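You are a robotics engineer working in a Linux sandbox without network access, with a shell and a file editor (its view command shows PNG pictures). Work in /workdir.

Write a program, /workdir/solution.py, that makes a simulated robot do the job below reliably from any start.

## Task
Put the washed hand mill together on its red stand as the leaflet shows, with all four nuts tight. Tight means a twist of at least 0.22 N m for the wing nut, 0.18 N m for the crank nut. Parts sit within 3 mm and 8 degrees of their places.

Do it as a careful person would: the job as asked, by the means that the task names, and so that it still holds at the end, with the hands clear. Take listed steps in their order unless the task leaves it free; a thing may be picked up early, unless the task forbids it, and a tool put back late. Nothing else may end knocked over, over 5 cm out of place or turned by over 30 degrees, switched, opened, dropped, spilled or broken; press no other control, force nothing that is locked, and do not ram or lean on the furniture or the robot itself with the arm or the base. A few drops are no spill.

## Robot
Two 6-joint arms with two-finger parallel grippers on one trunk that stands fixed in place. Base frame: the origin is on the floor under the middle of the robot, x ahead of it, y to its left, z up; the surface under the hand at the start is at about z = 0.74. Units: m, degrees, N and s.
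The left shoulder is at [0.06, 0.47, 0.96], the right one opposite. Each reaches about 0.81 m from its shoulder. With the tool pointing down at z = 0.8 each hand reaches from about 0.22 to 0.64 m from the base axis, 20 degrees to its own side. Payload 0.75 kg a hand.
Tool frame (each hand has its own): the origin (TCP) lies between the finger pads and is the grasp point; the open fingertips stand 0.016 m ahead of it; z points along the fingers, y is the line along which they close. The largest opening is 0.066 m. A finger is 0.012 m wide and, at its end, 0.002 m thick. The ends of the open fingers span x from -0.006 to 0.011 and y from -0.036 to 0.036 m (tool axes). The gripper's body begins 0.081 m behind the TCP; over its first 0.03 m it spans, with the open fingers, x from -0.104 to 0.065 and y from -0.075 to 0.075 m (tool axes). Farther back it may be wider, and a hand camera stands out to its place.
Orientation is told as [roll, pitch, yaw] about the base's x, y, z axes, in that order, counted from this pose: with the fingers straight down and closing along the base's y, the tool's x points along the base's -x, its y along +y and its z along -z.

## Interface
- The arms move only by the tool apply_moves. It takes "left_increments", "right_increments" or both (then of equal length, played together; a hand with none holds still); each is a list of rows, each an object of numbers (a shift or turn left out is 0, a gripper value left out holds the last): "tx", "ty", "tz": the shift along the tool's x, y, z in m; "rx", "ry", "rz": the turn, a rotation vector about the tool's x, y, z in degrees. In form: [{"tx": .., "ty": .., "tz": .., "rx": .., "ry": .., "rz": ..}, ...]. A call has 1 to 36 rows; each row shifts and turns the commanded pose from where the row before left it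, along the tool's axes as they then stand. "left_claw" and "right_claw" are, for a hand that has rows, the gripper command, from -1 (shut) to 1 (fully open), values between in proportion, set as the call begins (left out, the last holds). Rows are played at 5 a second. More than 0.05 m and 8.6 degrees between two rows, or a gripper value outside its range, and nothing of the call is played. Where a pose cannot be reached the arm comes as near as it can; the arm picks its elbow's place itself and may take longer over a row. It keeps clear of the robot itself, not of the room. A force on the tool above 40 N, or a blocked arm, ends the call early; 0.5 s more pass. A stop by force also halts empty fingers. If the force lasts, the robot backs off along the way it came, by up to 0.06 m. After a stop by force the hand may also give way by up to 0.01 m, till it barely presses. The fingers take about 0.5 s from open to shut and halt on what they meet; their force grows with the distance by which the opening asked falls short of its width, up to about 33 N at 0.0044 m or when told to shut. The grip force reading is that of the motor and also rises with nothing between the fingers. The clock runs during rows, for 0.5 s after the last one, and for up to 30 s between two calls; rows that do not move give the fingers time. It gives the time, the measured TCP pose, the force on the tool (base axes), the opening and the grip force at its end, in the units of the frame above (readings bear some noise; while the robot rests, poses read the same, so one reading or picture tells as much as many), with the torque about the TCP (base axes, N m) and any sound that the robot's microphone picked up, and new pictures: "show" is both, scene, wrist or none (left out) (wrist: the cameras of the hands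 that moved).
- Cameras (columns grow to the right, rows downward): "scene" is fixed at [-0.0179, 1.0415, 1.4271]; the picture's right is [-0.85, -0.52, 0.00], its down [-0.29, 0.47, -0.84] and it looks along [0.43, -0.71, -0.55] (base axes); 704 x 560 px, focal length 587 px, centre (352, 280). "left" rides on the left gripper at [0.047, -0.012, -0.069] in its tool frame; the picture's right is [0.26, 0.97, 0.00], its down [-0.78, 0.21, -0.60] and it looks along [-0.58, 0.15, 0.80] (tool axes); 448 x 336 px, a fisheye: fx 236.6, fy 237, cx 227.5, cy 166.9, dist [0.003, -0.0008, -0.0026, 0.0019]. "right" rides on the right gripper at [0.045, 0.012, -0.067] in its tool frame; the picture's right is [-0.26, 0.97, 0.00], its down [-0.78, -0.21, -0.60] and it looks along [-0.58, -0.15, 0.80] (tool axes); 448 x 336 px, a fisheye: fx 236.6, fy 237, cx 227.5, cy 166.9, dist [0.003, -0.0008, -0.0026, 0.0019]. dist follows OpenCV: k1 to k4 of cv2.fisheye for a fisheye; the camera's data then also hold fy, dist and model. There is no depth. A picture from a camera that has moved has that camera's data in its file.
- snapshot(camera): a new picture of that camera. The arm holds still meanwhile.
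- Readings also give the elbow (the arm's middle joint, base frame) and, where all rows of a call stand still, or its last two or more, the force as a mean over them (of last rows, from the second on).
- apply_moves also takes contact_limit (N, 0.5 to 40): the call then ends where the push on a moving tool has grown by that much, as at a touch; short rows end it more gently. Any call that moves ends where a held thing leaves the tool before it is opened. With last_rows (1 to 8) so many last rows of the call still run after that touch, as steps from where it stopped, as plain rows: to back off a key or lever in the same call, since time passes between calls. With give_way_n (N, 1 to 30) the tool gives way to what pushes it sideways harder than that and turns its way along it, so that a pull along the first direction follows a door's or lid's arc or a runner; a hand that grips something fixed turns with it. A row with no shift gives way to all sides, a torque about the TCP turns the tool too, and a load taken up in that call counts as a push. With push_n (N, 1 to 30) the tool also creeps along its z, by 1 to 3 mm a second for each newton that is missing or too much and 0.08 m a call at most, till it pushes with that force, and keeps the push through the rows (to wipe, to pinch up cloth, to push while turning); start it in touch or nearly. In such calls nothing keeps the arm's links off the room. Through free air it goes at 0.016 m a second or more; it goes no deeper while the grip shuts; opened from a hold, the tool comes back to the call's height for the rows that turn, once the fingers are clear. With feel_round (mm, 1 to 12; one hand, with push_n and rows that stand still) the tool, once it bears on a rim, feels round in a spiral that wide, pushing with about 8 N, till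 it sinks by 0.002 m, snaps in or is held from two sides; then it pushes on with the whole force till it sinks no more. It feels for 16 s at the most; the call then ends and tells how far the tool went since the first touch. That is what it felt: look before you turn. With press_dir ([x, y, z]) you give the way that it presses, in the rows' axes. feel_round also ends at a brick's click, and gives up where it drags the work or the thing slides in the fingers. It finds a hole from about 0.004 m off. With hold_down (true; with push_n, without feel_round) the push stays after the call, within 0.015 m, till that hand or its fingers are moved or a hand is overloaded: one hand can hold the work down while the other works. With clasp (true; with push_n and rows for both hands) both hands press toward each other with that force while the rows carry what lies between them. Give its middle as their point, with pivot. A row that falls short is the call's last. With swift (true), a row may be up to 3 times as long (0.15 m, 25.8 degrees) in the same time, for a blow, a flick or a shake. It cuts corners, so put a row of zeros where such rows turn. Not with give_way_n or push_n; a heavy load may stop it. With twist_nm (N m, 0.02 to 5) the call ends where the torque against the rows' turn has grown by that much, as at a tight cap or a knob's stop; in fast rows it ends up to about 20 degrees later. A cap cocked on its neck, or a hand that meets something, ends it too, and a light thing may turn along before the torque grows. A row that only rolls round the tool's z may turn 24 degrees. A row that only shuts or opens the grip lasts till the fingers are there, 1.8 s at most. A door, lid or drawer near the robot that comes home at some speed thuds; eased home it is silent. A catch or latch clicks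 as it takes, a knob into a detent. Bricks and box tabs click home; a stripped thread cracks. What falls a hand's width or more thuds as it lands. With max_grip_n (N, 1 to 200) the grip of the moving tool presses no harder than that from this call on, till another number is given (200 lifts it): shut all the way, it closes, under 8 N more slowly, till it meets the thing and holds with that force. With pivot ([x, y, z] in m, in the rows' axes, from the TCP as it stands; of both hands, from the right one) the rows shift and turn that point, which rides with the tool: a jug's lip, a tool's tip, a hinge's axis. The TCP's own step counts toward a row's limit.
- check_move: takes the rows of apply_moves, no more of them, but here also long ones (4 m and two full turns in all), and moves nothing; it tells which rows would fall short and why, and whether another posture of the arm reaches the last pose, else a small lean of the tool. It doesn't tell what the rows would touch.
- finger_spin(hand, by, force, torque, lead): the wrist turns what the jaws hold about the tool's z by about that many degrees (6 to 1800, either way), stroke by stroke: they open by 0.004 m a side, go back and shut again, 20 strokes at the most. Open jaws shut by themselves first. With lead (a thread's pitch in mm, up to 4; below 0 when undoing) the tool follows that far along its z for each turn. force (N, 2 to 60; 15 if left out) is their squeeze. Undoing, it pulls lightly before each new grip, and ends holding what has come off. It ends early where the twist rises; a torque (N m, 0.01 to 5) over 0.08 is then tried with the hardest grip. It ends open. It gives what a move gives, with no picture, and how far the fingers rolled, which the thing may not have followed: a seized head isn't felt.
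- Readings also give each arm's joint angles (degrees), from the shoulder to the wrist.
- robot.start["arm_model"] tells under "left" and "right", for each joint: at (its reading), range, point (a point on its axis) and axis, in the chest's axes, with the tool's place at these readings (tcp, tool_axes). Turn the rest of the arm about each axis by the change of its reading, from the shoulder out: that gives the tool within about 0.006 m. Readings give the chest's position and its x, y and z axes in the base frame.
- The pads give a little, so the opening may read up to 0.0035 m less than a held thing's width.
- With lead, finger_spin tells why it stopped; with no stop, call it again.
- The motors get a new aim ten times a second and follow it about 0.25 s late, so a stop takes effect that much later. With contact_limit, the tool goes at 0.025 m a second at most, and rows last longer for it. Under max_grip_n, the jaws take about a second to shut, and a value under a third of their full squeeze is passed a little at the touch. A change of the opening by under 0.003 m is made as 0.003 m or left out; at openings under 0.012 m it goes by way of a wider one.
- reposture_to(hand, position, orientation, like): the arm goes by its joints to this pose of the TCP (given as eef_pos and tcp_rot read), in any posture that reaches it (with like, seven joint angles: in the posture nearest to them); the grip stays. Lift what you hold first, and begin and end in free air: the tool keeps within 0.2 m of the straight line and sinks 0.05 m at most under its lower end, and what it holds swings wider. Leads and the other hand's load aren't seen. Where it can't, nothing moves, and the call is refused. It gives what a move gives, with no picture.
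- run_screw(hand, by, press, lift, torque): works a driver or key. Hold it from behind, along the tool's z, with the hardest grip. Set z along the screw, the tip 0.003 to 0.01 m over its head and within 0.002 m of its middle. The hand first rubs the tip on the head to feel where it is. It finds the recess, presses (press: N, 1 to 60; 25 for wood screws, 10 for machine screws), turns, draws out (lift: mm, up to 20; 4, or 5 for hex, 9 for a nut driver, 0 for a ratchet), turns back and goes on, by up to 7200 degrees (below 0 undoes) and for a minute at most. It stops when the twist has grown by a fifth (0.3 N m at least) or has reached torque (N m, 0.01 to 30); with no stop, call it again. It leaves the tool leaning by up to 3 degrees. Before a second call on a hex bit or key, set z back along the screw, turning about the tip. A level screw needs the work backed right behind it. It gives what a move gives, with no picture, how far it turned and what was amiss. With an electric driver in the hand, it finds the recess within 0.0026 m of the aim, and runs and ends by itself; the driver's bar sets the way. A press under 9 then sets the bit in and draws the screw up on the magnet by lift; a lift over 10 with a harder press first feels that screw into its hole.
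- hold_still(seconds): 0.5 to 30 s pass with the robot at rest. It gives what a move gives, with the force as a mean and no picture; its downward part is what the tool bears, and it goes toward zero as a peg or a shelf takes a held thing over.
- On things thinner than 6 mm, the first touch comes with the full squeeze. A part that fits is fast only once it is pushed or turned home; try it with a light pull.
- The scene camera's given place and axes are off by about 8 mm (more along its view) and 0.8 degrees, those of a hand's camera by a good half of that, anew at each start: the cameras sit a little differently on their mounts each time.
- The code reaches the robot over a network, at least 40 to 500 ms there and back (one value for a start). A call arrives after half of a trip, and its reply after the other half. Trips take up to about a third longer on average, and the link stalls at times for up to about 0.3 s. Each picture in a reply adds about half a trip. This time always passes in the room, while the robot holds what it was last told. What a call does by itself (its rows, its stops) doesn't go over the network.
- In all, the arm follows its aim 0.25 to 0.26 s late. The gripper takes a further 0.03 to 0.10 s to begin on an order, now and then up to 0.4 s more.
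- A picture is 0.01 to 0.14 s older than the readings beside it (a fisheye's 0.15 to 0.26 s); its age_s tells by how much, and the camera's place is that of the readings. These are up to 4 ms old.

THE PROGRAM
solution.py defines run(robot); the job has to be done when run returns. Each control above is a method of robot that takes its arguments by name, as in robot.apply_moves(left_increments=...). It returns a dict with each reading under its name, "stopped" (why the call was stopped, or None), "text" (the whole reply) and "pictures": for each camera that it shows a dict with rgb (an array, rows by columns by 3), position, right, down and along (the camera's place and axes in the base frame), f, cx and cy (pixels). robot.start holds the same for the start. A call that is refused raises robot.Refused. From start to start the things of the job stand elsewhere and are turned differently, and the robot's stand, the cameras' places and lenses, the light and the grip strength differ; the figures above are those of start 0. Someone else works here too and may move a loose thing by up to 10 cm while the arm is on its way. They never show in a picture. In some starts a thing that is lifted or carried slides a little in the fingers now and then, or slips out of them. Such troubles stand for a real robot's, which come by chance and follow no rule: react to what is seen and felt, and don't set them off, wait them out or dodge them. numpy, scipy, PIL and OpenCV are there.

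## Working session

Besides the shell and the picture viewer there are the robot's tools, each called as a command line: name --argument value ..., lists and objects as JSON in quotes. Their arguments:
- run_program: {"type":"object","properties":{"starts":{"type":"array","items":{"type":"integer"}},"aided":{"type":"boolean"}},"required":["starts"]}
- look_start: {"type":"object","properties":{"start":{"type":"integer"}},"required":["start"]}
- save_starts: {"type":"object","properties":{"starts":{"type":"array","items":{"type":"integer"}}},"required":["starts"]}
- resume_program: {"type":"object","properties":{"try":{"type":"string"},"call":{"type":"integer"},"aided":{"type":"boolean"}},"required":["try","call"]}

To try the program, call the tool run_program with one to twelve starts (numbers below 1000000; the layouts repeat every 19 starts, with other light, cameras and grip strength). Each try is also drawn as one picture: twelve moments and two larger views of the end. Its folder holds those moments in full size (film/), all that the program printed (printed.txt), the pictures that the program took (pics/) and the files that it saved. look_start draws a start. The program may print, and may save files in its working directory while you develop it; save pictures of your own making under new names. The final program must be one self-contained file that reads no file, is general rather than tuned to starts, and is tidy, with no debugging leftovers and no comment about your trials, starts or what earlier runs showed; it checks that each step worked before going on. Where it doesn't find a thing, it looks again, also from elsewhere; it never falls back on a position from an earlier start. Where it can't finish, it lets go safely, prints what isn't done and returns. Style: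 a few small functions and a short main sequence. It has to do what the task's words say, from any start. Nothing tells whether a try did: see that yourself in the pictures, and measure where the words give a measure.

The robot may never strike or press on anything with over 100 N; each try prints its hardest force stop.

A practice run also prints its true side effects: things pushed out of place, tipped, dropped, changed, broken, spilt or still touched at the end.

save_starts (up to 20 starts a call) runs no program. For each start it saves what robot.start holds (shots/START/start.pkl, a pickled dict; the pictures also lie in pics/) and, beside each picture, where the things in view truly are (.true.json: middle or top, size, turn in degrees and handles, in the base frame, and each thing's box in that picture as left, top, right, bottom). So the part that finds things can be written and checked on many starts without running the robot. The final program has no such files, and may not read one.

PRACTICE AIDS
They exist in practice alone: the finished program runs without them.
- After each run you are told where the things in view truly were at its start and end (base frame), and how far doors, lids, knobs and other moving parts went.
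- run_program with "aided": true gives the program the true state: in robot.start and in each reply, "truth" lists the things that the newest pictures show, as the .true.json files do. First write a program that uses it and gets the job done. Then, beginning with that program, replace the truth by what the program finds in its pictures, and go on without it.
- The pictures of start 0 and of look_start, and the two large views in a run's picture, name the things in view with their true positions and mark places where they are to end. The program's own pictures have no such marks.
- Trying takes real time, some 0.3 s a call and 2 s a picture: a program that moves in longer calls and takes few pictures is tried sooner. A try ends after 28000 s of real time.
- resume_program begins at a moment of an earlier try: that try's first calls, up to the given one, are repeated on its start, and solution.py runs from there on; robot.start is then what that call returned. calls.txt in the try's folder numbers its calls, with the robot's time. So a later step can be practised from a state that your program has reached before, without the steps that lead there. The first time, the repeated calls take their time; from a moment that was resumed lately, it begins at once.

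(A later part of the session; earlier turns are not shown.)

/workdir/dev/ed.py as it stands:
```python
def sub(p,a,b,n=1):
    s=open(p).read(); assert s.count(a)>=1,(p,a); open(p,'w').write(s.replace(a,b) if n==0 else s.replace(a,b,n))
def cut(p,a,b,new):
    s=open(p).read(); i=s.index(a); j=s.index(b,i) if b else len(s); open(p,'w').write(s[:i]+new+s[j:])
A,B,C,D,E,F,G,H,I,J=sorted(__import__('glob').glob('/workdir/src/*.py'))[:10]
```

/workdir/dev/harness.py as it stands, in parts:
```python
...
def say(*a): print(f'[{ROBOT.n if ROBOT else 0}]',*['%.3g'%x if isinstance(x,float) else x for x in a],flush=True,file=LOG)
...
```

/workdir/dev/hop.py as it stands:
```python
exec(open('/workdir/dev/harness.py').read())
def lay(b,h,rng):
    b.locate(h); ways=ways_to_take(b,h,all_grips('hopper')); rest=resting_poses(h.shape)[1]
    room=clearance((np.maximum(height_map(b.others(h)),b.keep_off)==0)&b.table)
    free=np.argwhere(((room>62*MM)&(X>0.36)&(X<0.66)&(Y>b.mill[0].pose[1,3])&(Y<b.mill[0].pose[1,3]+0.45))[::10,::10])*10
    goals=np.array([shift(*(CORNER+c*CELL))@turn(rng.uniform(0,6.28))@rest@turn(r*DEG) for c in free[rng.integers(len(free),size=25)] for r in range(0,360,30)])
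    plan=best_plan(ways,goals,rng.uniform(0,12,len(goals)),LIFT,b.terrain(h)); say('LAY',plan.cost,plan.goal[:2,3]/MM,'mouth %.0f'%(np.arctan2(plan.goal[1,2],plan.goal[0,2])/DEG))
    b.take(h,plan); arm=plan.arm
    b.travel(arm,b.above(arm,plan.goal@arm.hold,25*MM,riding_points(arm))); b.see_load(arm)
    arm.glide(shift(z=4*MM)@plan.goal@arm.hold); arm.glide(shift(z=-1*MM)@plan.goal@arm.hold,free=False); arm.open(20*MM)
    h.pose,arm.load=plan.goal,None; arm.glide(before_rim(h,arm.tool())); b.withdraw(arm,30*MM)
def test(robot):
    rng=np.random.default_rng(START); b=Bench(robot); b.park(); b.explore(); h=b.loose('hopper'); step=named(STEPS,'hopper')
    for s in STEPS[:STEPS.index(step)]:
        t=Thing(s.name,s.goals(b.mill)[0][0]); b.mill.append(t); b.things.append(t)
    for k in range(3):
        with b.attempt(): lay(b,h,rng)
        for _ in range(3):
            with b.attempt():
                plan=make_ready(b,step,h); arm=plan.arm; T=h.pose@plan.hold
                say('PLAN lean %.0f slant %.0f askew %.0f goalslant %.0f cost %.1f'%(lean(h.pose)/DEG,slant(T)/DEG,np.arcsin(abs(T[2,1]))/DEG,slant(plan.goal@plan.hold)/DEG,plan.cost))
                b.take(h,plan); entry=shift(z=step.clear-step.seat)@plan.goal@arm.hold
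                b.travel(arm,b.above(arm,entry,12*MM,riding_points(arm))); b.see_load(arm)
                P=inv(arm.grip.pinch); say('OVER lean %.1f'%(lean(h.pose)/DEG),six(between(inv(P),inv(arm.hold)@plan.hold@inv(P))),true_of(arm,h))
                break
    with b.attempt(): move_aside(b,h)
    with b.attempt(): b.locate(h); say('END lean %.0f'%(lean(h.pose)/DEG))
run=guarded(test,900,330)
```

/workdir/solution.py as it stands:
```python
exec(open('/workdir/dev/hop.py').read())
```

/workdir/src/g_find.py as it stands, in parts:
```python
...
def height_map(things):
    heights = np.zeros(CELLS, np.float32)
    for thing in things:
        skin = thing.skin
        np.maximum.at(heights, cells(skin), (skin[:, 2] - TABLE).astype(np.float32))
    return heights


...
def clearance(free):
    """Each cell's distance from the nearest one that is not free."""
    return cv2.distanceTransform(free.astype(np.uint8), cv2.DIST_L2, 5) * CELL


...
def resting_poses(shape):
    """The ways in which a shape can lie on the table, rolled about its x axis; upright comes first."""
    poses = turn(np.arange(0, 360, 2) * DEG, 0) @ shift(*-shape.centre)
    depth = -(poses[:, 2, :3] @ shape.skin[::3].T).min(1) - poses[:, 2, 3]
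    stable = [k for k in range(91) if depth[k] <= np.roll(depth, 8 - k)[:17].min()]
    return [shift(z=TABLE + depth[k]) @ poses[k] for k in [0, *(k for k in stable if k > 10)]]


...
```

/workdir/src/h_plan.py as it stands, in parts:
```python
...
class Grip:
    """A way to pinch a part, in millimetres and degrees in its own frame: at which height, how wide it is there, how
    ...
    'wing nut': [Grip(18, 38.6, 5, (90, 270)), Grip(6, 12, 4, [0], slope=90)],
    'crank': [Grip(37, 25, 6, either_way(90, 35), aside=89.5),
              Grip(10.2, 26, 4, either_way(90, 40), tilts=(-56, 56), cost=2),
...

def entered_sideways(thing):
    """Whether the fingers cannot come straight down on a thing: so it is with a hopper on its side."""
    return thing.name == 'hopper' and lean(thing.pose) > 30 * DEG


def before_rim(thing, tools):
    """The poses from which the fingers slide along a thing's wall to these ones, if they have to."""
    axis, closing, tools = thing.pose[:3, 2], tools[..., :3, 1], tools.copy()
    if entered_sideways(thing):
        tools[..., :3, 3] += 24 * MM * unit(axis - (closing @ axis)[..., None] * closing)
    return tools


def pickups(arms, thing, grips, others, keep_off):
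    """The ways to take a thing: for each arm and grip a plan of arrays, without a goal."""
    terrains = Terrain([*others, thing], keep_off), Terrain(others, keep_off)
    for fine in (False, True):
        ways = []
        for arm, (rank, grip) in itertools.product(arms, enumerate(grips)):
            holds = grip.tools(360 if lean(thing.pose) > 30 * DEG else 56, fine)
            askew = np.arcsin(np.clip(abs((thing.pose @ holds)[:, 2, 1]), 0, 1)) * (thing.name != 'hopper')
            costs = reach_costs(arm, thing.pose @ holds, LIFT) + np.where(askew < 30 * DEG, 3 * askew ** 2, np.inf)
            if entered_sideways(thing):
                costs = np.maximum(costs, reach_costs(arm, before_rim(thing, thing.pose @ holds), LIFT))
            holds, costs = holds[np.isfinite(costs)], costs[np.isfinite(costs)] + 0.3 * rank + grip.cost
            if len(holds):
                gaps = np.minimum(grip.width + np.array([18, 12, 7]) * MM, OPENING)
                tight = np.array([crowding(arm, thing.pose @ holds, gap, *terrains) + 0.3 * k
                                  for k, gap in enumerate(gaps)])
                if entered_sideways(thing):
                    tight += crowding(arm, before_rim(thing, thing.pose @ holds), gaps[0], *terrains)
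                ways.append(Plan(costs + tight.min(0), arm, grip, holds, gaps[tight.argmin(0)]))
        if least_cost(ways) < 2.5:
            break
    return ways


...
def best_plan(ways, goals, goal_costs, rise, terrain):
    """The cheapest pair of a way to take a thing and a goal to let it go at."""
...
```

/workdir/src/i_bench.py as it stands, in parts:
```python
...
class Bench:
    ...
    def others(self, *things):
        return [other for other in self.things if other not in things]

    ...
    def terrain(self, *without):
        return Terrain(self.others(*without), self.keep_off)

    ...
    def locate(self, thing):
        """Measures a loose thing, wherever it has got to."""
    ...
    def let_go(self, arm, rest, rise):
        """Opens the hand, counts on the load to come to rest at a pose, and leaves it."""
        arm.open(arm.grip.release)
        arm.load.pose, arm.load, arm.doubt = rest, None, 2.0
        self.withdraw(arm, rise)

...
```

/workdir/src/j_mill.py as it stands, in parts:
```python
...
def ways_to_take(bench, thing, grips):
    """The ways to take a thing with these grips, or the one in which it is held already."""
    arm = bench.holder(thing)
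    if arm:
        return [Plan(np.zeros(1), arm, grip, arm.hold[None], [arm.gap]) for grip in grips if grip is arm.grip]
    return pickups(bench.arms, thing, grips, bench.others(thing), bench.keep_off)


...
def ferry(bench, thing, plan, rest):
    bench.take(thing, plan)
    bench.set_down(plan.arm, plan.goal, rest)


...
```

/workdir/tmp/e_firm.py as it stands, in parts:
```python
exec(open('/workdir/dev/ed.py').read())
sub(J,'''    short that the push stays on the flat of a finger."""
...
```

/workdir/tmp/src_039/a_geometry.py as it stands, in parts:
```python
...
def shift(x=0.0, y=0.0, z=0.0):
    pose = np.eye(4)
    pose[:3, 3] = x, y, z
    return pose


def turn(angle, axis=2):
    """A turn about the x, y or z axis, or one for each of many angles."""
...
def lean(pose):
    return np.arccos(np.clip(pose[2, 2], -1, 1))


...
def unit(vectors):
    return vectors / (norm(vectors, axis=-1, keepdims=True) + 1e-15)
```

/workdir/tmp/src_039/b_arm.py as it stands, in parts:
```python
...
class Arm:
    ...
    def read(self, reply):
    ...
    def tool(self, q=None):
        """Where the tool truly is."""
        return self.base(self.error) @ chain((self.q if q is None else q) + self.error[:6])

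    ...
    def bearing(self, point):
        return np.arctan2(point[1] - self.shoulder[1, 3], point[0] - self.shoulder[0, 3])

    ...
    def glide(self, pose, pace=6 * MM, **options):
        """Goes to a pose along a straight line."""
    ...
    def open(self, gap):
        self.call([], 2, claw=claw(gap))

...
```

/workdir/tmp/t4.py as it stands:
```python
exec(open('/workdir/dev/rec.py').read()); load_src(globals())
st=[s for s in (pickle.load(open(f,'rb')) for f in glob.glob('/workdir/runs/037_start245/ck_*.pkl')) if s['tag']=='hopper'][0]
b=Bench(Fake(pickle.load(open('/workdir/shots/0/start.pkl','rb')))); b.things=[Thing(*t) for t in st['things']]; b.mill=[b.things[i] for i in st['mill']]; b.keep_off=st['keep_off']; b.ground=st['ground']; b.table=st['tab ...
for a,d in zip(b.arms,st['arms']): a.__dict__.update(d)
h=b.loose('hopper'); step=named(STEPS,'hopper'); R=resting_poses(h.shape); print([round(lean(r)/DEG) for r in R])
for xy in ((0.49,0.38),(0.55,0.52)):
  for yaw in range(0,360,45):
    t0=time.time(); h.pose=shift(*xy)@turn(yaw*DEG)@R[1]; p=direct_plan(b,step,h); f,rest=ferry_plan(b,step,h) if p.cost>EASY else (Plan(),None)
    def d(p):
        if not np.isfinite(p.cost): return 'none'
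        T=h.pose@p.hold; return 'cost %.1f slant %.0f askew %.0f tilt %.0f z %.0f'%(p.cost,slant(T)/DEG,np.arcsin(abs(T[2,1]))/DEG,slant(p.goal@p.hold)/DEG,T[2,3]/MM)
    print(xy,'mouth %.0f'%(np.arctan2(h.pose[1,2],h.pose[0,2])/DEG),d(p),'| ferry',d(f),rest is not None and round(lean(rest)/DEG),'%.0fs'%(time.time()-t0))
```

run_program --starts '[302,245,247,249,251,252,258,263]' --aided true

```text
start 302: the program ran to its end; ended at 380 s after 125 calls; force stops 0; side effects: none; picture: runs/040_start302/film.png
truly, at the start (base frame, m): flanged bush middle [0.298, -0.086, 0.754], turned -123.0 degrees; mill shaft middle [0.59, 0.027, 0.825], turned -90.0 degrees; meal sweeper middle [0.52, 0.013, 0.751], turned -92.0 degrees; round grinding plate middle [0.375, 0.405, 0.749], turned -107.0 degrees; feed auger middle [0.656, 0.169, 0.76], turned -48.0 degrees; guard ring middle [0.402, 0.614, 0.76], turned -125.0 degrees; three-eared grinding plate middle [0.601, 0.425, 0.749], turned -171.0 degrees; brass spacer middle [0.327, 0.122, 0.753], turned -60.0 degrees; rubber buffer middle [0.348, -0.184, 0.744], turned -54.0 degrees; brass spacer middle [0.411, 0.31, 0.753], turned 6.0 degrees; rubber buffer middle [0.385, -0.096, 0.744], turned 135.0 degrees; brass spacer middle [0.371, 0.144, 0.753], turned -179.0 degrees; rubber buffer middle [0.381, -0.028, 0.744], turned -133.0 degrees; mill hopper middle [0.608, 0.622, 0.775], turned -177.0 degrees; mill crank middle [0.701, -0.178, 0.77], turned 0.0 degrees; wing nut middle [0.637, 0.258, 0.749], turned -36.0 degrees
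truly, at the end (base frame, m): flanged bush middle [0.298, -0.086, 0.754], turned -123.0 degrees; mill shaft middle [0.59, 0.027, 0.825], turned -90.0 degrees; meal sweeper middle [0.52, 0.013, 0.751], turned -92.0 degrees; round grinding plate middle [0.375, 0.405, 0.749], turned -107.0 degrees; feed auger middle [0.656, 0.169, 0.76], turned -48.0 degrees; guard ring middle [0.402, 0.614, 0.76], turned -125.0 degrees; three-eared grinding plate middle [0.601, 0.425, 0.749], turned -171.0 degrees; brass spacer middle [0.327, 0.122, 0.753], turned -60.0 degrees; rubber buffer middle [0.348, -0.184, 0.744], turned -54.0 degrees; brass spacer middle [0.411, 0.31, 0.753], turned 6.0 degrees; rubber buffer middle [0.385, -0.096, 0.744], turned 135.0 degrees; brass spacer middle [0.371, 0.144, 0.753], turned -179.0 degrees; rubber buffer middle [0.381, -0.028, 0.744], turned -133.0 degrees; mill hopper middle [0.59, 0.608, 0.775], turned 51.0 degrees; mill crank middle [0.701, -0.178, 0.77], turned 0.0 degrees; wing nut middle [0.637, 0.258, 0.749], turned -36.0 degrees
Starting over, as the left arm was stopped (stopped in row 5 (left hand): the held thing left the tool; the commanded pose is now the measured one).

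start 245: the program ran to its end; ended at 398 s after 131 calls; force stops 0; side effects: none; picture: runs/040_start245/film.png
truly, at the start (base frame, m): flanged bush middle [0.298, -0.086, 0.754], turned -123.0 degrees; mill shaft middle [0.59, 0.027, 0.825], turned -90.0 degrees; meal sweeper middle [0.52, 0.012, 0.751], turned -92.0 degrees; round grinding plate middle [0.375, 0.404, 0.749], turned -107.0 degrees; feed auger middle [0.656, 0.169, 0.76], turned -48.0 degrees; guard ring middle [0.402, 0.614, 0.76], turned -125.0 degrees; three-eared grinding plate middle [0.601, 0.425, 0.749], turned -171.0 degrees; brass spacer middle [0.327, 0.122, 0.753], turned -60.0 degrees; rubber buffer middle [0.348, -0.184, 0.744], turned -54.0 degrees; brass spacer middle [0.411, 0.31, 0.753], turned 6.0 degrees; rubber buffer middle [0.385, -0.096, 0.744], turned 135.0 degrees; brass spacer middle [0.371, 0.143, 0.753], turned -179.0 degrees; rubber buffer middle [0.381, -0.028, 0.744], turned -133.0 degrees; mill hopper middle [0.608, 0.622, 0.775], turned -177.0 degrees; mill crank middle [0.701, -0.178, 0.77], turned 0.0 degrees; wing nut middle [0.637, 0.258, 0.749], turned -36.0 degrees
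truly, at the end (base frame, m): flanged bush middle [0.298, -0.086, 0.754], turned -123.0 degrees; mill shaft middle [0.59, 0.027, 0.825], turned -90.0 degrees; meal sweeper middle [0.52, 0.012, 0.751], turned -92.0 degrees; round grinding plate middle [0.375, 0.404, 0.749], turned -107.0 degrees; feed auger middle [0.656, 0.169, 0.76], turned -48.0 degrees; guard ring middle [0.402, 0.614, 0.76], turned -125.0 degrees; three-eared grinding plate middle [0.601, 0.425, 0.749], turned -171.0 degrees; brass spacer middle [0.327, 0.122, 0.753], turned -60.0 degrees; rubber buffer middle [0.348, -0.184, 0.744], turned -54.0 degrees; brass spacer middle [0.411, 0.31, 0.753], turned 6.0 degrees; rubber buffer middle [0.385, -0.096, 0.744], turned 135.0 degrees; brass spacer middle [0.371, 0.143, 0.753], turned -179.0 degrees; rubber buffer middle [0.381, -0.028, 0.744], turned -133.0 degrees; mill hopper middle [0.587, 0.624, 0.775], turned -43.0 degrees; mill crank middle [0.701, -0.178, 0.77], turned 0.0 degrees; wing nut middle [0.637, 0.258, 0.749], turned -36.0 degrees

start 247: the program ran to its end; ended at 369 s after 127 calls; force stops 0; side effects: none; picture: runs/040_start247/film.png
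truly, at the start (base frame, m): flanged bush middle [0.313, -0.075, 0.754], turned -81.0 degrees; mill shaft middle [0.59, 0.077, 0.825], turned -90.0 degrees; meal sweeper middle [0.415, -0.16, 0.751], turned 9.0 degrees; round grinding plate middle [0.388, 0.375, 0.749], turned 65.0 degrees; feed auger middle [0.398, 0.078, 0.76], turned -66.0 degrees; guard ring middle [0.409, 0.538, 0.76], turned 42.0 degrees; three-eared grinding plate middle [0.588, 0.525, 0.749], turned 0.0 degrees; brass spacer middle [0.509, 0.406, 0.753], turned -47.0 degrees; rubber buffer middle [0.574, -0.127, 0.744], turned -158.0 degrees; brass spacer middle [0.393, -0.083, 0.753], turned -90.0 degrees; rubber buffer middle [0.53, -0.007, 0.744], turned -175.0 degrees; brass spacer middle [0.38, -0.243, 0.753], turned -43.0 degrees; rubber buffer middle [0.374, 0.008, 0.744], turned 26.0 degrees; mill hopper middle [0.645, 0.721, 0.775], turned -168.0 degrees; mill crank middle [0.681, -0.118, 0.77], turned -20.0 degrees; wing nut middle [0.525, 0.084, 0.749], turned -155.0 degrees
truly, at the end (base frame, m): flanged bush middle [0.313, -0.075, 0.754], turned -81.0 degrees; mill shaft middle [0.59, 0.077, 0.825], turned -90.0 degrees; meal sweeper middle [0.415, -0.16, 0.751], turned 9.0 degrees; round grinding plate middle [0.388, 0.375, 0.749], turned 65.0 degrees; feed auger middle [0.398, 0.078, 0.76], turned -66.0 degrees; guard ring middle [0.409, 0.538, 0.76], turned 42.0 degrees; three-eared grinding plate middle [0.588, 0.525, 0.749], turned 0.0 degrees; brass spacer middle [0.509, 0.406, 0.753], turned -47.0 degrees; rubber buffer middle [0.574, -0.127, 0.744], turned -158.0 degrees; brass spacer middle [0.393, -0.083, 0.753], turned -90.0 degrees; rubber buffer middle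 [0.53, -0.007, 0.744], turned -175.0 degrees; brass spacer middle [0.38, -0.243, 0.753], turned -43.0 degrees; rubber buffer middle [0.374, 0.008, 0.744], turned 26.0 degrees; mill hopper middle [0.605, 0.705, 0.775], turned 168.0 degrees; mill crank middle [0.681, -0.118, 0.77], turned -20.0 degrees; wing nut middle [0.525, 0.084, 0.749], turned -155.0 degrees

start 249: the program ran to its end; ended at 415 s after 133 calls; force stops 0; side effects: none; picture: runs/040_start249/film.png
truly, at the start (base frame, m): flanged bush middle [0.346, -0.089, 0.754], turned 55.0 degrees; mill shaft middle [0.54, 0.077, 0.825], turned -90.0 degrees; meal sweeper middle [0.595, -0.077, 0.751], turned 152.0 degrees; round grinding plate middle [0.336, 0.473, 0.749], turned -139.0 degrees; feed auger middle [0.282, -0.047, 0.76], turned -80.0 degrees; guard ring middle [0.359, 0.63, 0.76], turned -6.0 degrees; three-eared grinding plate middle [0.578, 0.496, 0.749], turned 171.0 degrees; brass spacer middle [0.29, 0.011, 0.753], turned -120.0 degrees; rubber buffer middle [0.625, 0.222, 0.744], turned -128.0 degrees; brass spacer middle [0.285, 0.319, 0.753], turned -120.0 degrees; rubber buffer middle [0.358, -0.197, 0.744], turned -157.0 degrees; brass spacer middle [0.462, 0.055, 0.753], turned -4.0 degrees; rubber buffer middle [0.369, -0.001, 0.744], turned 95.0 degrees; mill hopper middle [0.582, 0.748, 0.775], turned -79.0 degrees; mill crank middle [0.489, -0.246, 0.77], turned 150.0 degrees; wing nut middle [0.48, 0.116, 0.749], turned -32.0 degrees
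truly, at the end (base frame, m): flanged bush middle [0.346, -0.089, 0.754], turned 55.0 degrees; mill shaft middle [0.54, 0.077, 0.825], turned -90.0 degrees; meal sweeper middle [0.595, -0.077, 0.751], turned 152.0 degrees; round grinding plate middle [0.336, 0.473, 0.749], turned -139.0 degrees; feed auger middle [0.282, -0.047, 0.76], turned -80.0 degrees; guard ring middle [0.359, 0.63, 0.76], turned -6.0 degrees; three-eared grinding plate middle [0.578, 0.496, 0.749], turned 171.0 degrees; brass spacer middle [0.29, 0.011, 0.753], turned -120.0 degrees; rubber buffer middle [0.625, 0.222, 0.744], turned -128.0 degrees; brass spacer middle [0.285, 0.319, 0.753], turned -120.0 degrees; rubber buffer middle [0.358, -0.197, 0.744], turned -157.0 degrees; brass spacer middle [0.462, 0.055, 0.753], turned -4.0 degrees; rubber buffer middle [0.369, -0.001, 0.744], turned 95.0 degrees; mill hopper middle [0.554, 0.695, 0.775], turned -100.0 degrees; mill crank middle [0.489, -0.246, 0.77], turned 150.0 degrees; wing nut middle [0.48, 0.116, 0.749], turned -32.0 degrees

start 251: the program ran to its end; ended at 423 s after 134 calls; force stops 0; side effects: none; picture: runs/040_start251/film.png
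truly, at the start (base frame, m): flanged bush middle [0.604, -0.242, 0.754], turned -138.0 degrees; mill shaft middle [0.54, -0.023, 0.825], turned -90.0 degrees; meal sweeper middle [0.407, -0.009, 0.751], turned -147.0 degrees; round grinding plate middle [0.624, 0.203, 0.749], turned 4.0 degrees; feed auger middle [0.344, -0.184, 0.76], turned -74.0 degrees; guard ring middle [0.328, 0.573, 0.76], turned 76.0 degrees; three-eared grinding plate middle [0.489, 0.358, 0.749], turned -1.0 degrees; brass spacer middle [0.323, -0.118, 0.753], turned -90.0 degrees; rubber buffer middle [0.418, -0.262, 0.744], turned 12.0 degrees; brass spacer middle [0.304, -0.318, 0.753], turned -21.0 degrees; rubber buffer middle [0.621, -0.278, 0.744], turned 23.0 degrees; brass spacer middle [0.324, 0.136, 0.753], turned 97.0 degrees; rubber buffer middle [0.621, -0.079, 0.744], turned -96.0 degrees; mill hopper middle [0.62, 0.54, 0.775], turned 121.0 degrees; mill crank middle [0.486, -0.157, 0.77], turned 147.0 degrees; wing nut middle [0.459, 0.473, 0.749], turned 143.0 degrees
truly, at the end (base frame, m): flanged bush middle [0.604, -0.242, 0.754], turned -138.0 degrees; mill shaft middle [0.54, -0.023, 0.825], turned -90.0 degrees; meal sweeper middle [0.407, -0.009, 0.751], turned -147.0 degrees; round grinding plate middle [0.624, 0.203, 0.749], turned 4.0 degrees; feed auger middle [0.344, -0.184, 0.76], turned -74.0 degrees; guard ring middle [0.328, 0.573, 0.76], turned 76.0 degrees; three-eared grinding plate middle [0.489, 0.358, 0.749], turned -1.0 degrees; brass spacer middle [0.323, -0.118, 0.753], turned -90.0 degrees; rubber buffer middle [0.418, -0.262, 0.744], turned 12.0 degrees; brass spacer middle [0.304, -0.318, 0.753], turned -21.0 degrees; rubber buffer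 middle [0.621, -0.278, 0.744], turned 23.0 degrees; brass spacer middle [0.324, 0.136, 0.753], turned 97.0 degrees; rubber buffer middle [0.621, -0.079, 0.744], turned -96.0 degrees; mill hopper middle [0.617, 0.45, 0.775], turned 79.0 degrees; mill crank middle [0.486, -0.157, 0.77], turned 147.0 degrees; wing nut middle [0.459, 0.473, 0.749], turned 143.0 degrees

start 252: the program ran to its end; ended at 402 s after 128 calls; force stops 0; side effects: none; picture: runs/040_start252/film.png
truly, at the start (base frame, m): flanged bush middle [0.53, 0.203, 0.762], turned -114.0 degrees; mill shaft middle [0.54, -0.023, 0.825], turned -90.0 degrees; meal sweeper middle [0.43, 0.015, 0.751], turned -144.0 degrees; round grinding plate middle [0.395, 0.412, 0.749], turned 89.0 degrees; feed auger middle [0.72, -0.252, 0.76], turned -70.0 degrees; guard ring middle [0.365, 0.554, 0.76], turned 17.0 degrees; three-eared grinding plate middle [0.59, 0.368, 0.749], turned -127.0 degrees; brass spacer middle [0.55, -0.223, 0.753], turned 42.0 degrees; rubber buffer middle [0.304, 0.016, 0.744], turned -43.0 degrees; brass spacer middle [0.334, -0.036, 0.753], turned -61.0 degrees; rubber buffer middle [0.433, -0.12, 0.744], turned 34.0 degrees; brass spacer middle [0.475, -0.158, 0.753], turned -112.0 degrees; rubber buffer middle [0.365, -0.159, 0.744], turned 70.0 degrees; mill hopper middle [0.587, 0.611, 0.775], turned 28.0 degrees; mill crank middle [0.464, -0.279, 0.77], turned 87.0 degrees; wing nut middle [0.296, 0.186, 0.749], turned -169.0 degrees
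truly, at the end (base frame, m): flanged bush middle [0.53, 0.203, 0.762], turned -114.0 degrees; mill shaft middle [0.54, -0.023, 0.825], turned -90.0 degrees; meal sweeper middle [0.43, 0.015, 0.751], turned -144.0 degrees; round grinding plate middle [0.395, 0.412, 0.749], turned 89.0 degrees; feed auger middle [0.72, -0.252, 0.76], turned -70.0 degrees; guard ring middle [0.364, 0.555, 0.76], turned 17.0 degrees; three-eared grinding plate middle [0.59, 0.368, 0.749], turned -127.0 degrees; brass spacer middle [0.55, -0.223, 0.753], turned 42.0 degrees; rubber buffer middle [0.304, 0.016, 0.744], turned -43.0 degrees; brass spacer middle [0.334, -0.036, 0.753], turned -61.0 degrees; rubber buffer middle [0.433, -0.12, 0.744], turned 34.0 degrees; brass spacer middle [0.475, -0.158, 0.753], turned -112.0 degrees; rubber buffer middle [0.365, -0.159, 0.744], turned 70.0 degrees; mill hopper middle [0.557, 0.591, 0.775], turned 81.0 degrees; mill crank middle [0.464, -0.279, 0.77], turned 87.0 degrees; wing nut middle [0.296, 0.186, 0.749], turned -169.0 degrees

start 258: the program ran to its end; ended at 426 s after 137 calls; force stops 0; side effects: none; picture: runs/040_start258/film.png
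truly, at the start (base frame, m): flanged bush middle [0.602, -0.092, 0.754], turned 106.0 degrees; mill shaft middle [0.54, 0.077, 0.825], turned -90.0 degrees; meal sweeper middle [0.289, 0.254, 0.751], turned 7.0 degrees; round grinding plate middle [0.43, 0.416, 0.749], turned -81.0 degrees; feed auger middle [0.294, -0.062, 0.76], turned 151.0 degrees; guard ring middle [0.365, 0.603, 0.76], turned -74.0 degrees; three-eared grinding plate middle [0.585, 0.562, 0.749], turned 0.0 degrees; brass spacer middle [0.287, 0.08, 0.753], turned -127.0 degrees; rubber buffer middle [0.58, 0.148, 0.744], turned -32.0 degrees; brass spacer middle [0.648, 0.115, 0.753], turned 69.0 degrees; rubber buffer middle [0.331, 0.023, 0.744], turned 10.0 degrees; brass spacer middle [0.329, 0.155, 0.753], turned -13.0 degrees; rubber buffer middle [0.359, -0.062, 0.744], turned 150.0 degrees; mill hopper middle [0.52, 0.727, 0.775], turned 171.0 degrees; mill crank middle [0.494, -0.104, 0.77], turned 21.0 degrees; wing nut middle [0.277, 0.152, 0.749], turned -58.0 degrees
truly, at the end (base frame, m): flanged bush middle [0.602, -0.092, 0.754], turned 106.0 degrees; mill shaft middle [0.54, 0.077, 0.825], turned -90.0 degrees; meal sweeper middle [0.289, 0.254, 0.751], turned 7.0 degrees; round grinding plate middle [0.43, 0.416, 0.749], turned -81.0 degrees; feed auger middle [0.294, -0.062, 0.76], turned 151.0 degrees; guard ring middle [0.365, 0.603, 0.76], turned -74.0 degrees; three-eared grinding plate middle [0.585, 0.562, 0.749], turned 0.0 degrees; brass spacer middle [0.287, 0.08, 0.753], turned -127.0 degrees; rubber buffer middle [0.58, 0.148, 0.744], turned -32.0 degrees; brass spacer middle [0.648, 0.115, 0.753], turned 69.0 degrees; rubber buffer middle [0.331,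 0.023, 0.744], turned 10.0 degrees; brass spacer middle [0.329, 0.155, 0.753], turned -13.0 degrees; rubber buffer middle [0.359, -0.062, 0.744], turned 150.0 degrees; mill hopper middle [0.503, 0.729, 0.775], turned 162.0 degrees; mill crank middle [0.494, -0.104, 0.77], turned 21.0 degrees; wing nut middle [0.277, 0.152, 0.749], turned -58.0 degrees

start 263: the program ran to its end; ended at 406 s after 127 calls; force stops 0; side effects: none; picture: runs/040_start263/film.png
truly, at the start (base frame, m): flanged bush middle [0.335, -0.313, 0.754], turned 12.0 degrees; mill shaft middle [0.54, -0.023, 0.825], turned -90.0 degrees; meal sweeper middle [0.653, -0.22, 0.751], turned -174.0 degrees; round grinding plate middle [0.294, 0.335, 0.749], turned -87.0 degrees; feed auger middle [0.366, -0.036, 0.76], turned 42.0 degrees; guard ring middle [0.368, 0.517, 0.76], turned -170.0 degrees; three-eared grinding plate middle [0.59, 0.386, 0.749], turned -26.0 degrees; brass spacer middle [0.622, 0.201, 0.753], turned -67.0 degrees; rubber buffer middle [0.612, 0.151, 0.744], turned 129.0 degrees; brass spacer middle [0.461, -0.11, 0.753], turned -138.0 degrees; rubber buffer middle [0.483, 0.037, 0.744], turned 56.0 degrees; brass spacer middle [0.451, -0.049, 0.753], turned 53.0 degrees; rubber buffer middle [0.529, -0.188, 0.744], turned 155.0 degrees; mill hopper middle [0.573, 0.63, 0.775], turned 15.0 degrees; mill crank middle [0.27, -0.16, 0.77], turned -87.0 degrees; wing nut middle [0.347, 0.117, 0.749], turned 41.0 degrees
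truly, at the end (base frame, m): flanged bush middle [0.335, -0.313, 0.754], turned 12.0 degrees; mill shaft middle [0.54, -0.023, 0.825], turned -90.0 degrees; meal sweeper middle [0.653, -0.22, 0.751], turned -174.0 degrees; round grinding plate middle [0.294, 0.335, 0.749], turned -87.0 degrees; feed auger middle [0.366, -0.036, 0.76], turned 42.0 degrees; guard ring middle [0.368, 0.517, 0.76], turned -170.0 degrees; three-eared grinding plate middle [0.59, 0.386, 0.749], turned -26.0 degrees; brass spacer middle [0.622, 0.201, 0.753], turned -67.0 degrees; rubber buffer middle [0.612, 0.151, 0.744], turned 129.0 degrees; rubber buffer middle [0.483, 0.037, 0.744], turned 56.0 degrees; rubber buffer middle [0.529, -0.188, 0.744], turned 155.0 degrees; mill hopper middle [0.543, 0.55, 0.775], turned -168.0 degrees; mill crank middle [0.27, -0.16, 0.77], turned -87.0 degrees; wing nut middle [0.347, 0.117, 0.749], turned 41.0 degrees; wing nut middle [0.432, 0.414, 0.749], turned 96.0 degrees; wing nut middle [0.282, 0.065, 0.749], turned -165.0 degrees
```

```bash
cd /workdir; for d in runs/040_*; do echo "## $d"; grep -E "LAY|PLAN|OVER|END|PRINT|search|SLID" $d/say.txt | cut -c1-130; done
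```

```text
## runs/040_start245
[41] LAY 2.42 [633.6 646.2] mouth -80
[59] PLAN lean 72 slant 40 askew 19 goalslant 32 cost 2.2
[71] OVER lean 1.3 [0.6 1.0 0.4 -0.2 0.2 -3.2] true-est [3.3 -4.4 0.2] tilt 2 z 242
[72] LAY 2.21 [596.0 602.5] mouth 168
[81] PLAN lean 72 slant 41 askew 19 goalslant 32 cost 2.2
[96] OVER lean 0.9 [1.2 0.3 0.7 0.3 0.4 3.3] true-est [3.4 -5.4 -1.2] tilt 1 z 244
[97] LAY 1.85 [629.5 568.1] mouth 143
[107] PLAN lean 72 slant 40 askew 31 goalslant 32 cost 2.2
[121] OVER lean 0.5 [0.5 -0.1 1.0 -0.1 -0.4 -0.8] true-est [2.5 -4.7 -0.6] tilt 1 z 242
[131] END lean 0
## runs/040_start247
[41] LAY 2.29 [387.7 744.6] mouth -70
[59] PLAN lean 72 slant 40 askew 31 goalslant 32 cost 2.1
[73] OVER lean 1.3 [-1.7 1.4 0.2 0.5 -0.3 1.5] true-est [0.9 -3.5 -0.4] tilt 1 z 240
[74] LAY 2.16 [398.9 700.1] mouth -55
[83] PLAN lean 72 slant 40 askew 31 goalslant 32 cost 2.2
[95] OVER lean 0.9 [-1.1 1.3 -1.1 0.4 -0.2 -2.2] true-est [0.9 -3.7 -0.3] tilt 1 z 241
[96] LAY 1.66 [501.2 666.7] mouth -92
[105] PLAN lean 72 slant 41 askew 31 goalslant 32 cost 2.2
[117]    load hopper sup 0.61/0.74 SLID [0.7 -0.0 2.1 -0.5 -3.6 0.3] gap 1.7 true-est [3.1 -2.8 -0.4] tilt 3 z 239
[117] OVER lean 3.2 [1.7 1.2 1.7 -0.5 -3.6 0.1] true-est [3.1 -2.8 -0.4] tilt 3 z 239
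[127] END lean 0
## runs/040_start249
[41] LAY 2.36 [652.9 664.4] mouth -111
[51]    load hopper sup 0.55/0.67 SLID [0.5 0.1 0.2 -1.9 -0.2 1.6] gap 2.4 true-est [-9.2 6.2 -0.7] tilt 2 z 62
[60] PLAN lean 72 slant 40 askew 31 goalslant 32 cost 2.2
[74] OVER lean 0.6 [1.1 1.6 0.6 -0.1 -0.1 0.6] true-est [-3.6 4.7 -0.3] tilt 1 z 241
[75] LAY 2.49 [506.1 664.1] mouth 135
[85] PLAN lean 72 slant 40 askew 31 goalslant 32 cost 2.2
[98]    load hopper sup 0.38/0.72 SLID [2.1 -0.1 3.8 0.3 -1.8 -0.1] gap 1.8 true-est [-2.4 3.3 -0.7] tilt 1 z 237
[98] OVER lean 1.3 [3.5 0.1 3.9 0.2 -2.2 -0.1] true-est [-2.4 3.3 -0.7] tilt 1 z 237
[99] LAY 1.77 [631.3 705.0] mouth -108
[109] PLAN lean 72 slant 40 askew 31 goalslant 32 cost 2.2
[123] OVER lean 2.7 [-0.1 2.0 0.6 -0.8 -2.5 0.5] true-est [-3.1 3.2 -0.9] tilt 5 z 242
[133] END lean 0
## runs/040_start251
[41] LAY 2.47 [635.0 498.7] mouth 162
[60] PLAN lean 72 slant 41 askew 19 goalslant 32 cost 2.2
[75] OVER lean 0.8 [0.3 0.3 0.5 0.5 0.2 0.7] true-est [-3.9 -0.1 -1.4] tilt 1 z 241
[76] LAY 1.46 [615.4 520.1] mouth 164
[86] PLAN lean 72 slant 41 askew 19 goalslant 32 cost 2.2
[100] OVER lean 0.8 [-0.2 0.3 -0.4 0.4 0.1 0.6] true-est [-4.0 -0.8 -1.2] tilt 1 z 242
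[101] LAY 2.18 [656.7 552.6] mouth -176
[111] PLAN lean 72 slant 44 askew 7 goalslant 32 cost 2.5
[125] OVER lean 0.8 [0.7 0.3 -0.2 0.5 0.0 -2.2] true-est [-3.6 -0.5 -0.6] tilt 1 z 243
[134] END lean 0
## runs/040_start252
[41] LAY 2.48 [603.5 213.4] mouth 96
[61] PLAN lean 72 slant 40 askew 31 goalslant 32 cost 2.2
[73] OVER lean 0.8 [0.6 -0.1 0.5 0.4 0.1 0.1] true-est [-5.4 1.4 -1.3] tilt 1 z 241
[74] LAY 1.62 [561.5 581.8] mouth -60
[83] PLAN lean 72 slant 41 askew 19 goalslant 32 cost 2.3
[97] OVER lean 0.8 [-0.1 0.2 -1.1 0.0 0.1 2.5] true-est [-4.8 1.1 -1.5] tilt 1 z 238
[98] LAY 1.71 [513.1 505.9] mouth -154
[107] PLAN lean 72 slant 41 askew 19 goalslant 32 cost 2.2
[119] OVER lean 1.0 [-0.0 1.0 0.2 0.1 -0.2 -2.4] true-est [-4.7 1.1 -0.4] tilt 1 z 242
[128] END lean 0
## runs/040_start258
[41] LAY 2.37 [479.1 700.2] mouth -55
[61] PLAN lean 72 slant 40 askew 31 goalslant 32 cost 2.2
[73] OVER lean 1.3 [0.2 1.7 0.7 0.1 0.5 -1.5] true-est [-1.7 2.6 0.9] tilt 2 z 242
[74] LAY 2.56 [448.6 689.1] mouth -31
[83] search hopper [0.5 0.7 0.8]
[93] PLAN lean 72 slant 40 askew 19 goalslant 32 cost 2.2
[105] OVER lean 0.7 [-0.1 0.8 1.8 -0.1 -0.8 -1.8] true-est [0.4 2.9 -0.9] tilt 1 z 240
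[106] LAY 2.21 [465.1 723.6] mouth -66
[116] PLAN lean 72 slant 40 askew 31 goalslant 32 cost 2.1
[127] OVER lean 1.0 [-1.0 2.0 1.9 -0.4 0.5 -0.2] true-est [-0.2 1.3 0.1] tilt 1 z 241
[137] END lean 0
## runs/040_start263
[41] LAY 2.54 [471.2 467.1] mouth 38
[61] PLAN lean 72 slant 34 askew 19 goalslant 38 cost 2.5
[72] OVER lean 0.7 [0.1 1.0 0.6 0.5 -0.5 -1.5] true-est [1.5 0.9 -0.5] tilt 1 z 240
[73] LAY 1.42 [572.8 604.4] mouth -110
[82] PLAN lean 72 slant 40 askew 31 goalslant 32 cost 2.2
[94] OVER lean 1.0 [-0.2 1.3 0.9 0.1 0.2 -0.5] true-est [1.4 0.6 -0.4] tilt 1 z 241
[95] LAY 1.38 [560.8 620.3] mouth -125
[104] PLAN lean 72 slant 40 askew 31 goalslant 32 cost 2.2
[117] OVER lean 0.7 [-0.3 1.1 0.7 -0.2 0.2 -0.6] true-est [1.4 0.8 0.5] tilt 1 z 243
[127] END lean 0
## runs/040_start302
[41] LAY 2.38 [567.5 625.6] mouth 138
[61] PLAN lean 72 slant 40 askew 30 goalslant 32 cost 2.1
[72] OVER lean 0.3 [1.3 0.2 0.4 -0.1 -0.0 -0.3] true-est [4.0 -5.0 -1.1] tilt 0 z 240
[73] LAY 1.87 [658.8 661.5] mouth -121
[83] PLAN lean 72 slant 40 askew 31 goalslant 32 cost 2.2
[94] OVER lean 0.5 [0.9 1.2 0.2 0.1 0.3 -0.1] true-est [3.3 -5.6 0.8] tilt 1 z 244
[95] LAY 2.26 [610.5 665.2] mouth -107
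[104] PLAN lean 72 slant 40 askew 31 goalslant 32 cost 2.2
[116] OVER lean 1.0 [-0.9 1.6 -0.6 -0.1 0.4 -0.4] true-est [3.7 -4.8 0.1] tilt 1 z 241
[120] PRINT Starting over, as the left arm was stopped (stopped in row 5 (left hand): the held thing left the tool; the commanded 
[125] END lean 1
```

```bash
cd /workdir; rm -rf tmp/src_040; cp -r src tmp/src_040; grep -h "ready hopper" runs/0[23]*/say.txt | awk '{print $(NF-4),$(NF-2)}' | sort | uniq -c | sort -rn | tr '\n' ';'; grep -n "ready" dev/trace.py | cut -c1-400
cat > tmp/t5.py <<'E'
s=open('/workdir/tmp/t4.py').read()
exec(s[:s.index('for xy in')])
SPARE_GRIPS['hopper']=[Grip(6,3,4,radius=31.5,tilts=(124,236),cost=3)]
entered_sideways=lambda t:t.name=='hopper' and 30*DEG<lean(t.pose)<120*DEG
R[1]=R[2]
exec(s[s.index('for xy in'):].replace('range(0,360,45)','(0,)').replace('(0.55,0.52))','(0.55,0.52),(0.36,0.33),(0.62,0.38),(0.35,0.08))'))
E
python3 tmp/t5.py
```

```text
     50 L0.8 t21/22;     17 L0.8 t22/22;22:wrap_fn(None,'make_ready',None,lambda p,b,s,t:say('ready',t.name,where(t),plan_text(p,t),'slide %.0f'%((p.goal[2,3]-s.axis(b.mill,s.seat)[2,3])/MM)))
[0, 72, 180]
(0.49, 0.38) mouth -90 none | ferry cost 14.0 slant 36 askew 0 tilt 60 z 816 72 11s
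(0.55, 0.52) mouth -90 none | ferry cost 13.9 slant 36 askew 0 tilt 60 z 816 72 9s
(0.36, 0.33) mouth -90 none | ferry cost 13.9 slant 32 askew 0 tilt 64 z 814 72 10s
(0.62, 0.38) mouth -90 none | ferry cost 13.9 slant 36 askew 0 tilt 60 z 816 72 7s
(0.35, 0.08) mouth -90 none | ferry cost 14.0 slant 36 askew 0 tilt 60 z 816 72 14s
```

```bash
cd /workdir && cat > tmp/e9.py <<'E'
exec(open('/workdir/dev/ed.py').read())
cut(H,'def entered_sideways','def pickups','''def entered_sideways(thing):
    """Whether the fingers have to come and go along a thing's wall: so it is with a hopper that has fallen over."""
    return thing.name == 'hopper' and lean(thing.pose) > 30 * DEG


def before_rim(thing, tools):
    """The poses from which the fingers slide along a thing's wall to these ones, if they have to."""
    axis, closing, tools = thing.pose[:3, 2], tools[..., :3, 1], tools.copy()
    if entered_sideways(thing):
        along = unit(axis - (closing @ axis)[..., None] * closing)
        tools[..., :3, 3] -= 24 * MM * np.sign(tools[..., :3, 2] @ axis)[..., None] * along
    return tools


''')
sub(H,"    'crank': [Grip(37, 25, 6, either_way","    'hopper': [Grip(6, 3, 4, radius=31.5, tilts=(124, 236), cost=3)],\n    'crank': [Grip(37, 25, 6, either_way")
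sub(I,'''        arm.load.pose, arm.load, arm.doubt = rest, None, 2.0
''','''        thing, arm.load, arm.doubt = arm.load, None, 2.0
        thing.pose = rest
        if entered_sideways(thing):
            arm.glide(arm.tool() @ shift(z=-24 * MM))
''')
s=open('/workdir/dev/hop.py').read()
s=s.replace("def test(robot):",'''def invert(b,h,rng):
    b.locate(h); ways=ways_to_take(b,h,SPARE_GRIPS['hopper']); rest=resting_poses(h.shape)[2]
    room=clearance((np.maximum(height_map(b.others(h)),b.keep_off)==0)&b.table)
    free=np.argwhere(((room>66*MM)&(X>0.36)&(X<0.66)&(Y>b.mill[0].pose[1,3])&(Y<b.mill[0].pose[1,3]+0.45))[::10,::10])*10
    goals=np.array([shift(*(CORNER+c*CELL))@rest@turn(r*DEG) for c in free[rng.integers(len(free),size=25)] for r in range(0,360,30)])
    plan=best_plan(ways,goals,np.zeros(len(goals)),LIFT,b.terrain(h)); say('LAY inverted',plan.cost)
    if np.isfinite(plan.cost): ferry(b,h,plan,plan.goal)
def test(robot):''').replace("for k in range(3):","for k in range(2):").replace("lay(b,h,rng)\n        for","lay(b,h,rng); invert(b,h,rng)\n        for").replace("rng.uniform(0,6.28)","rng.uniform(1.0,1.5)*rng.choice([-1,1])+b.arms[1].bearing(CORNER+c*CELL)").replace("test,900,330","test,500,260")
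open('/workdir/dev/hop.py','w').write(s)
E
python3 tmp/e9.py; awk 'length>120' src/*.py; python3 tmp/t4.py 2>&1 | tail -7
```

```text
(0.55, 0.52) mouth -45 cost 2.4 slant 44 askew 7 tilt 32 z 809 | ferry none False 0s
(0.55, 0.52) mouth -0 cost 9.1 slant 17 askew 7 tilt 55 z 812 | ferry cost 9.9 slant 17 askew 7 tilt 43 z 812 0 5s
(0.55, 0.52) mouth 45 cost 2.7 slant 28 askew 7 tilt 45 z 811 | ferry none False 0s
(0.55, 0.52) mouth 90 cost 2.2 slant 40 askew 31 tilt 32 z 832 | ferry none False 0s
(0.55, 0.52) mouth 135 cost 2.2 slant 40 askew 31 tilt 32 z 832 | ferry none False 0s
(0.55, 0.52) mouth 180 cost 2.7 slant 44 askew 7 tilt 32 z 809 | ferry none False 0s
(0.55, 0.52) mouth -135 cost 2.2 slant 40 askew 31 tilt 32 z 832 | ferry none False 0s
```

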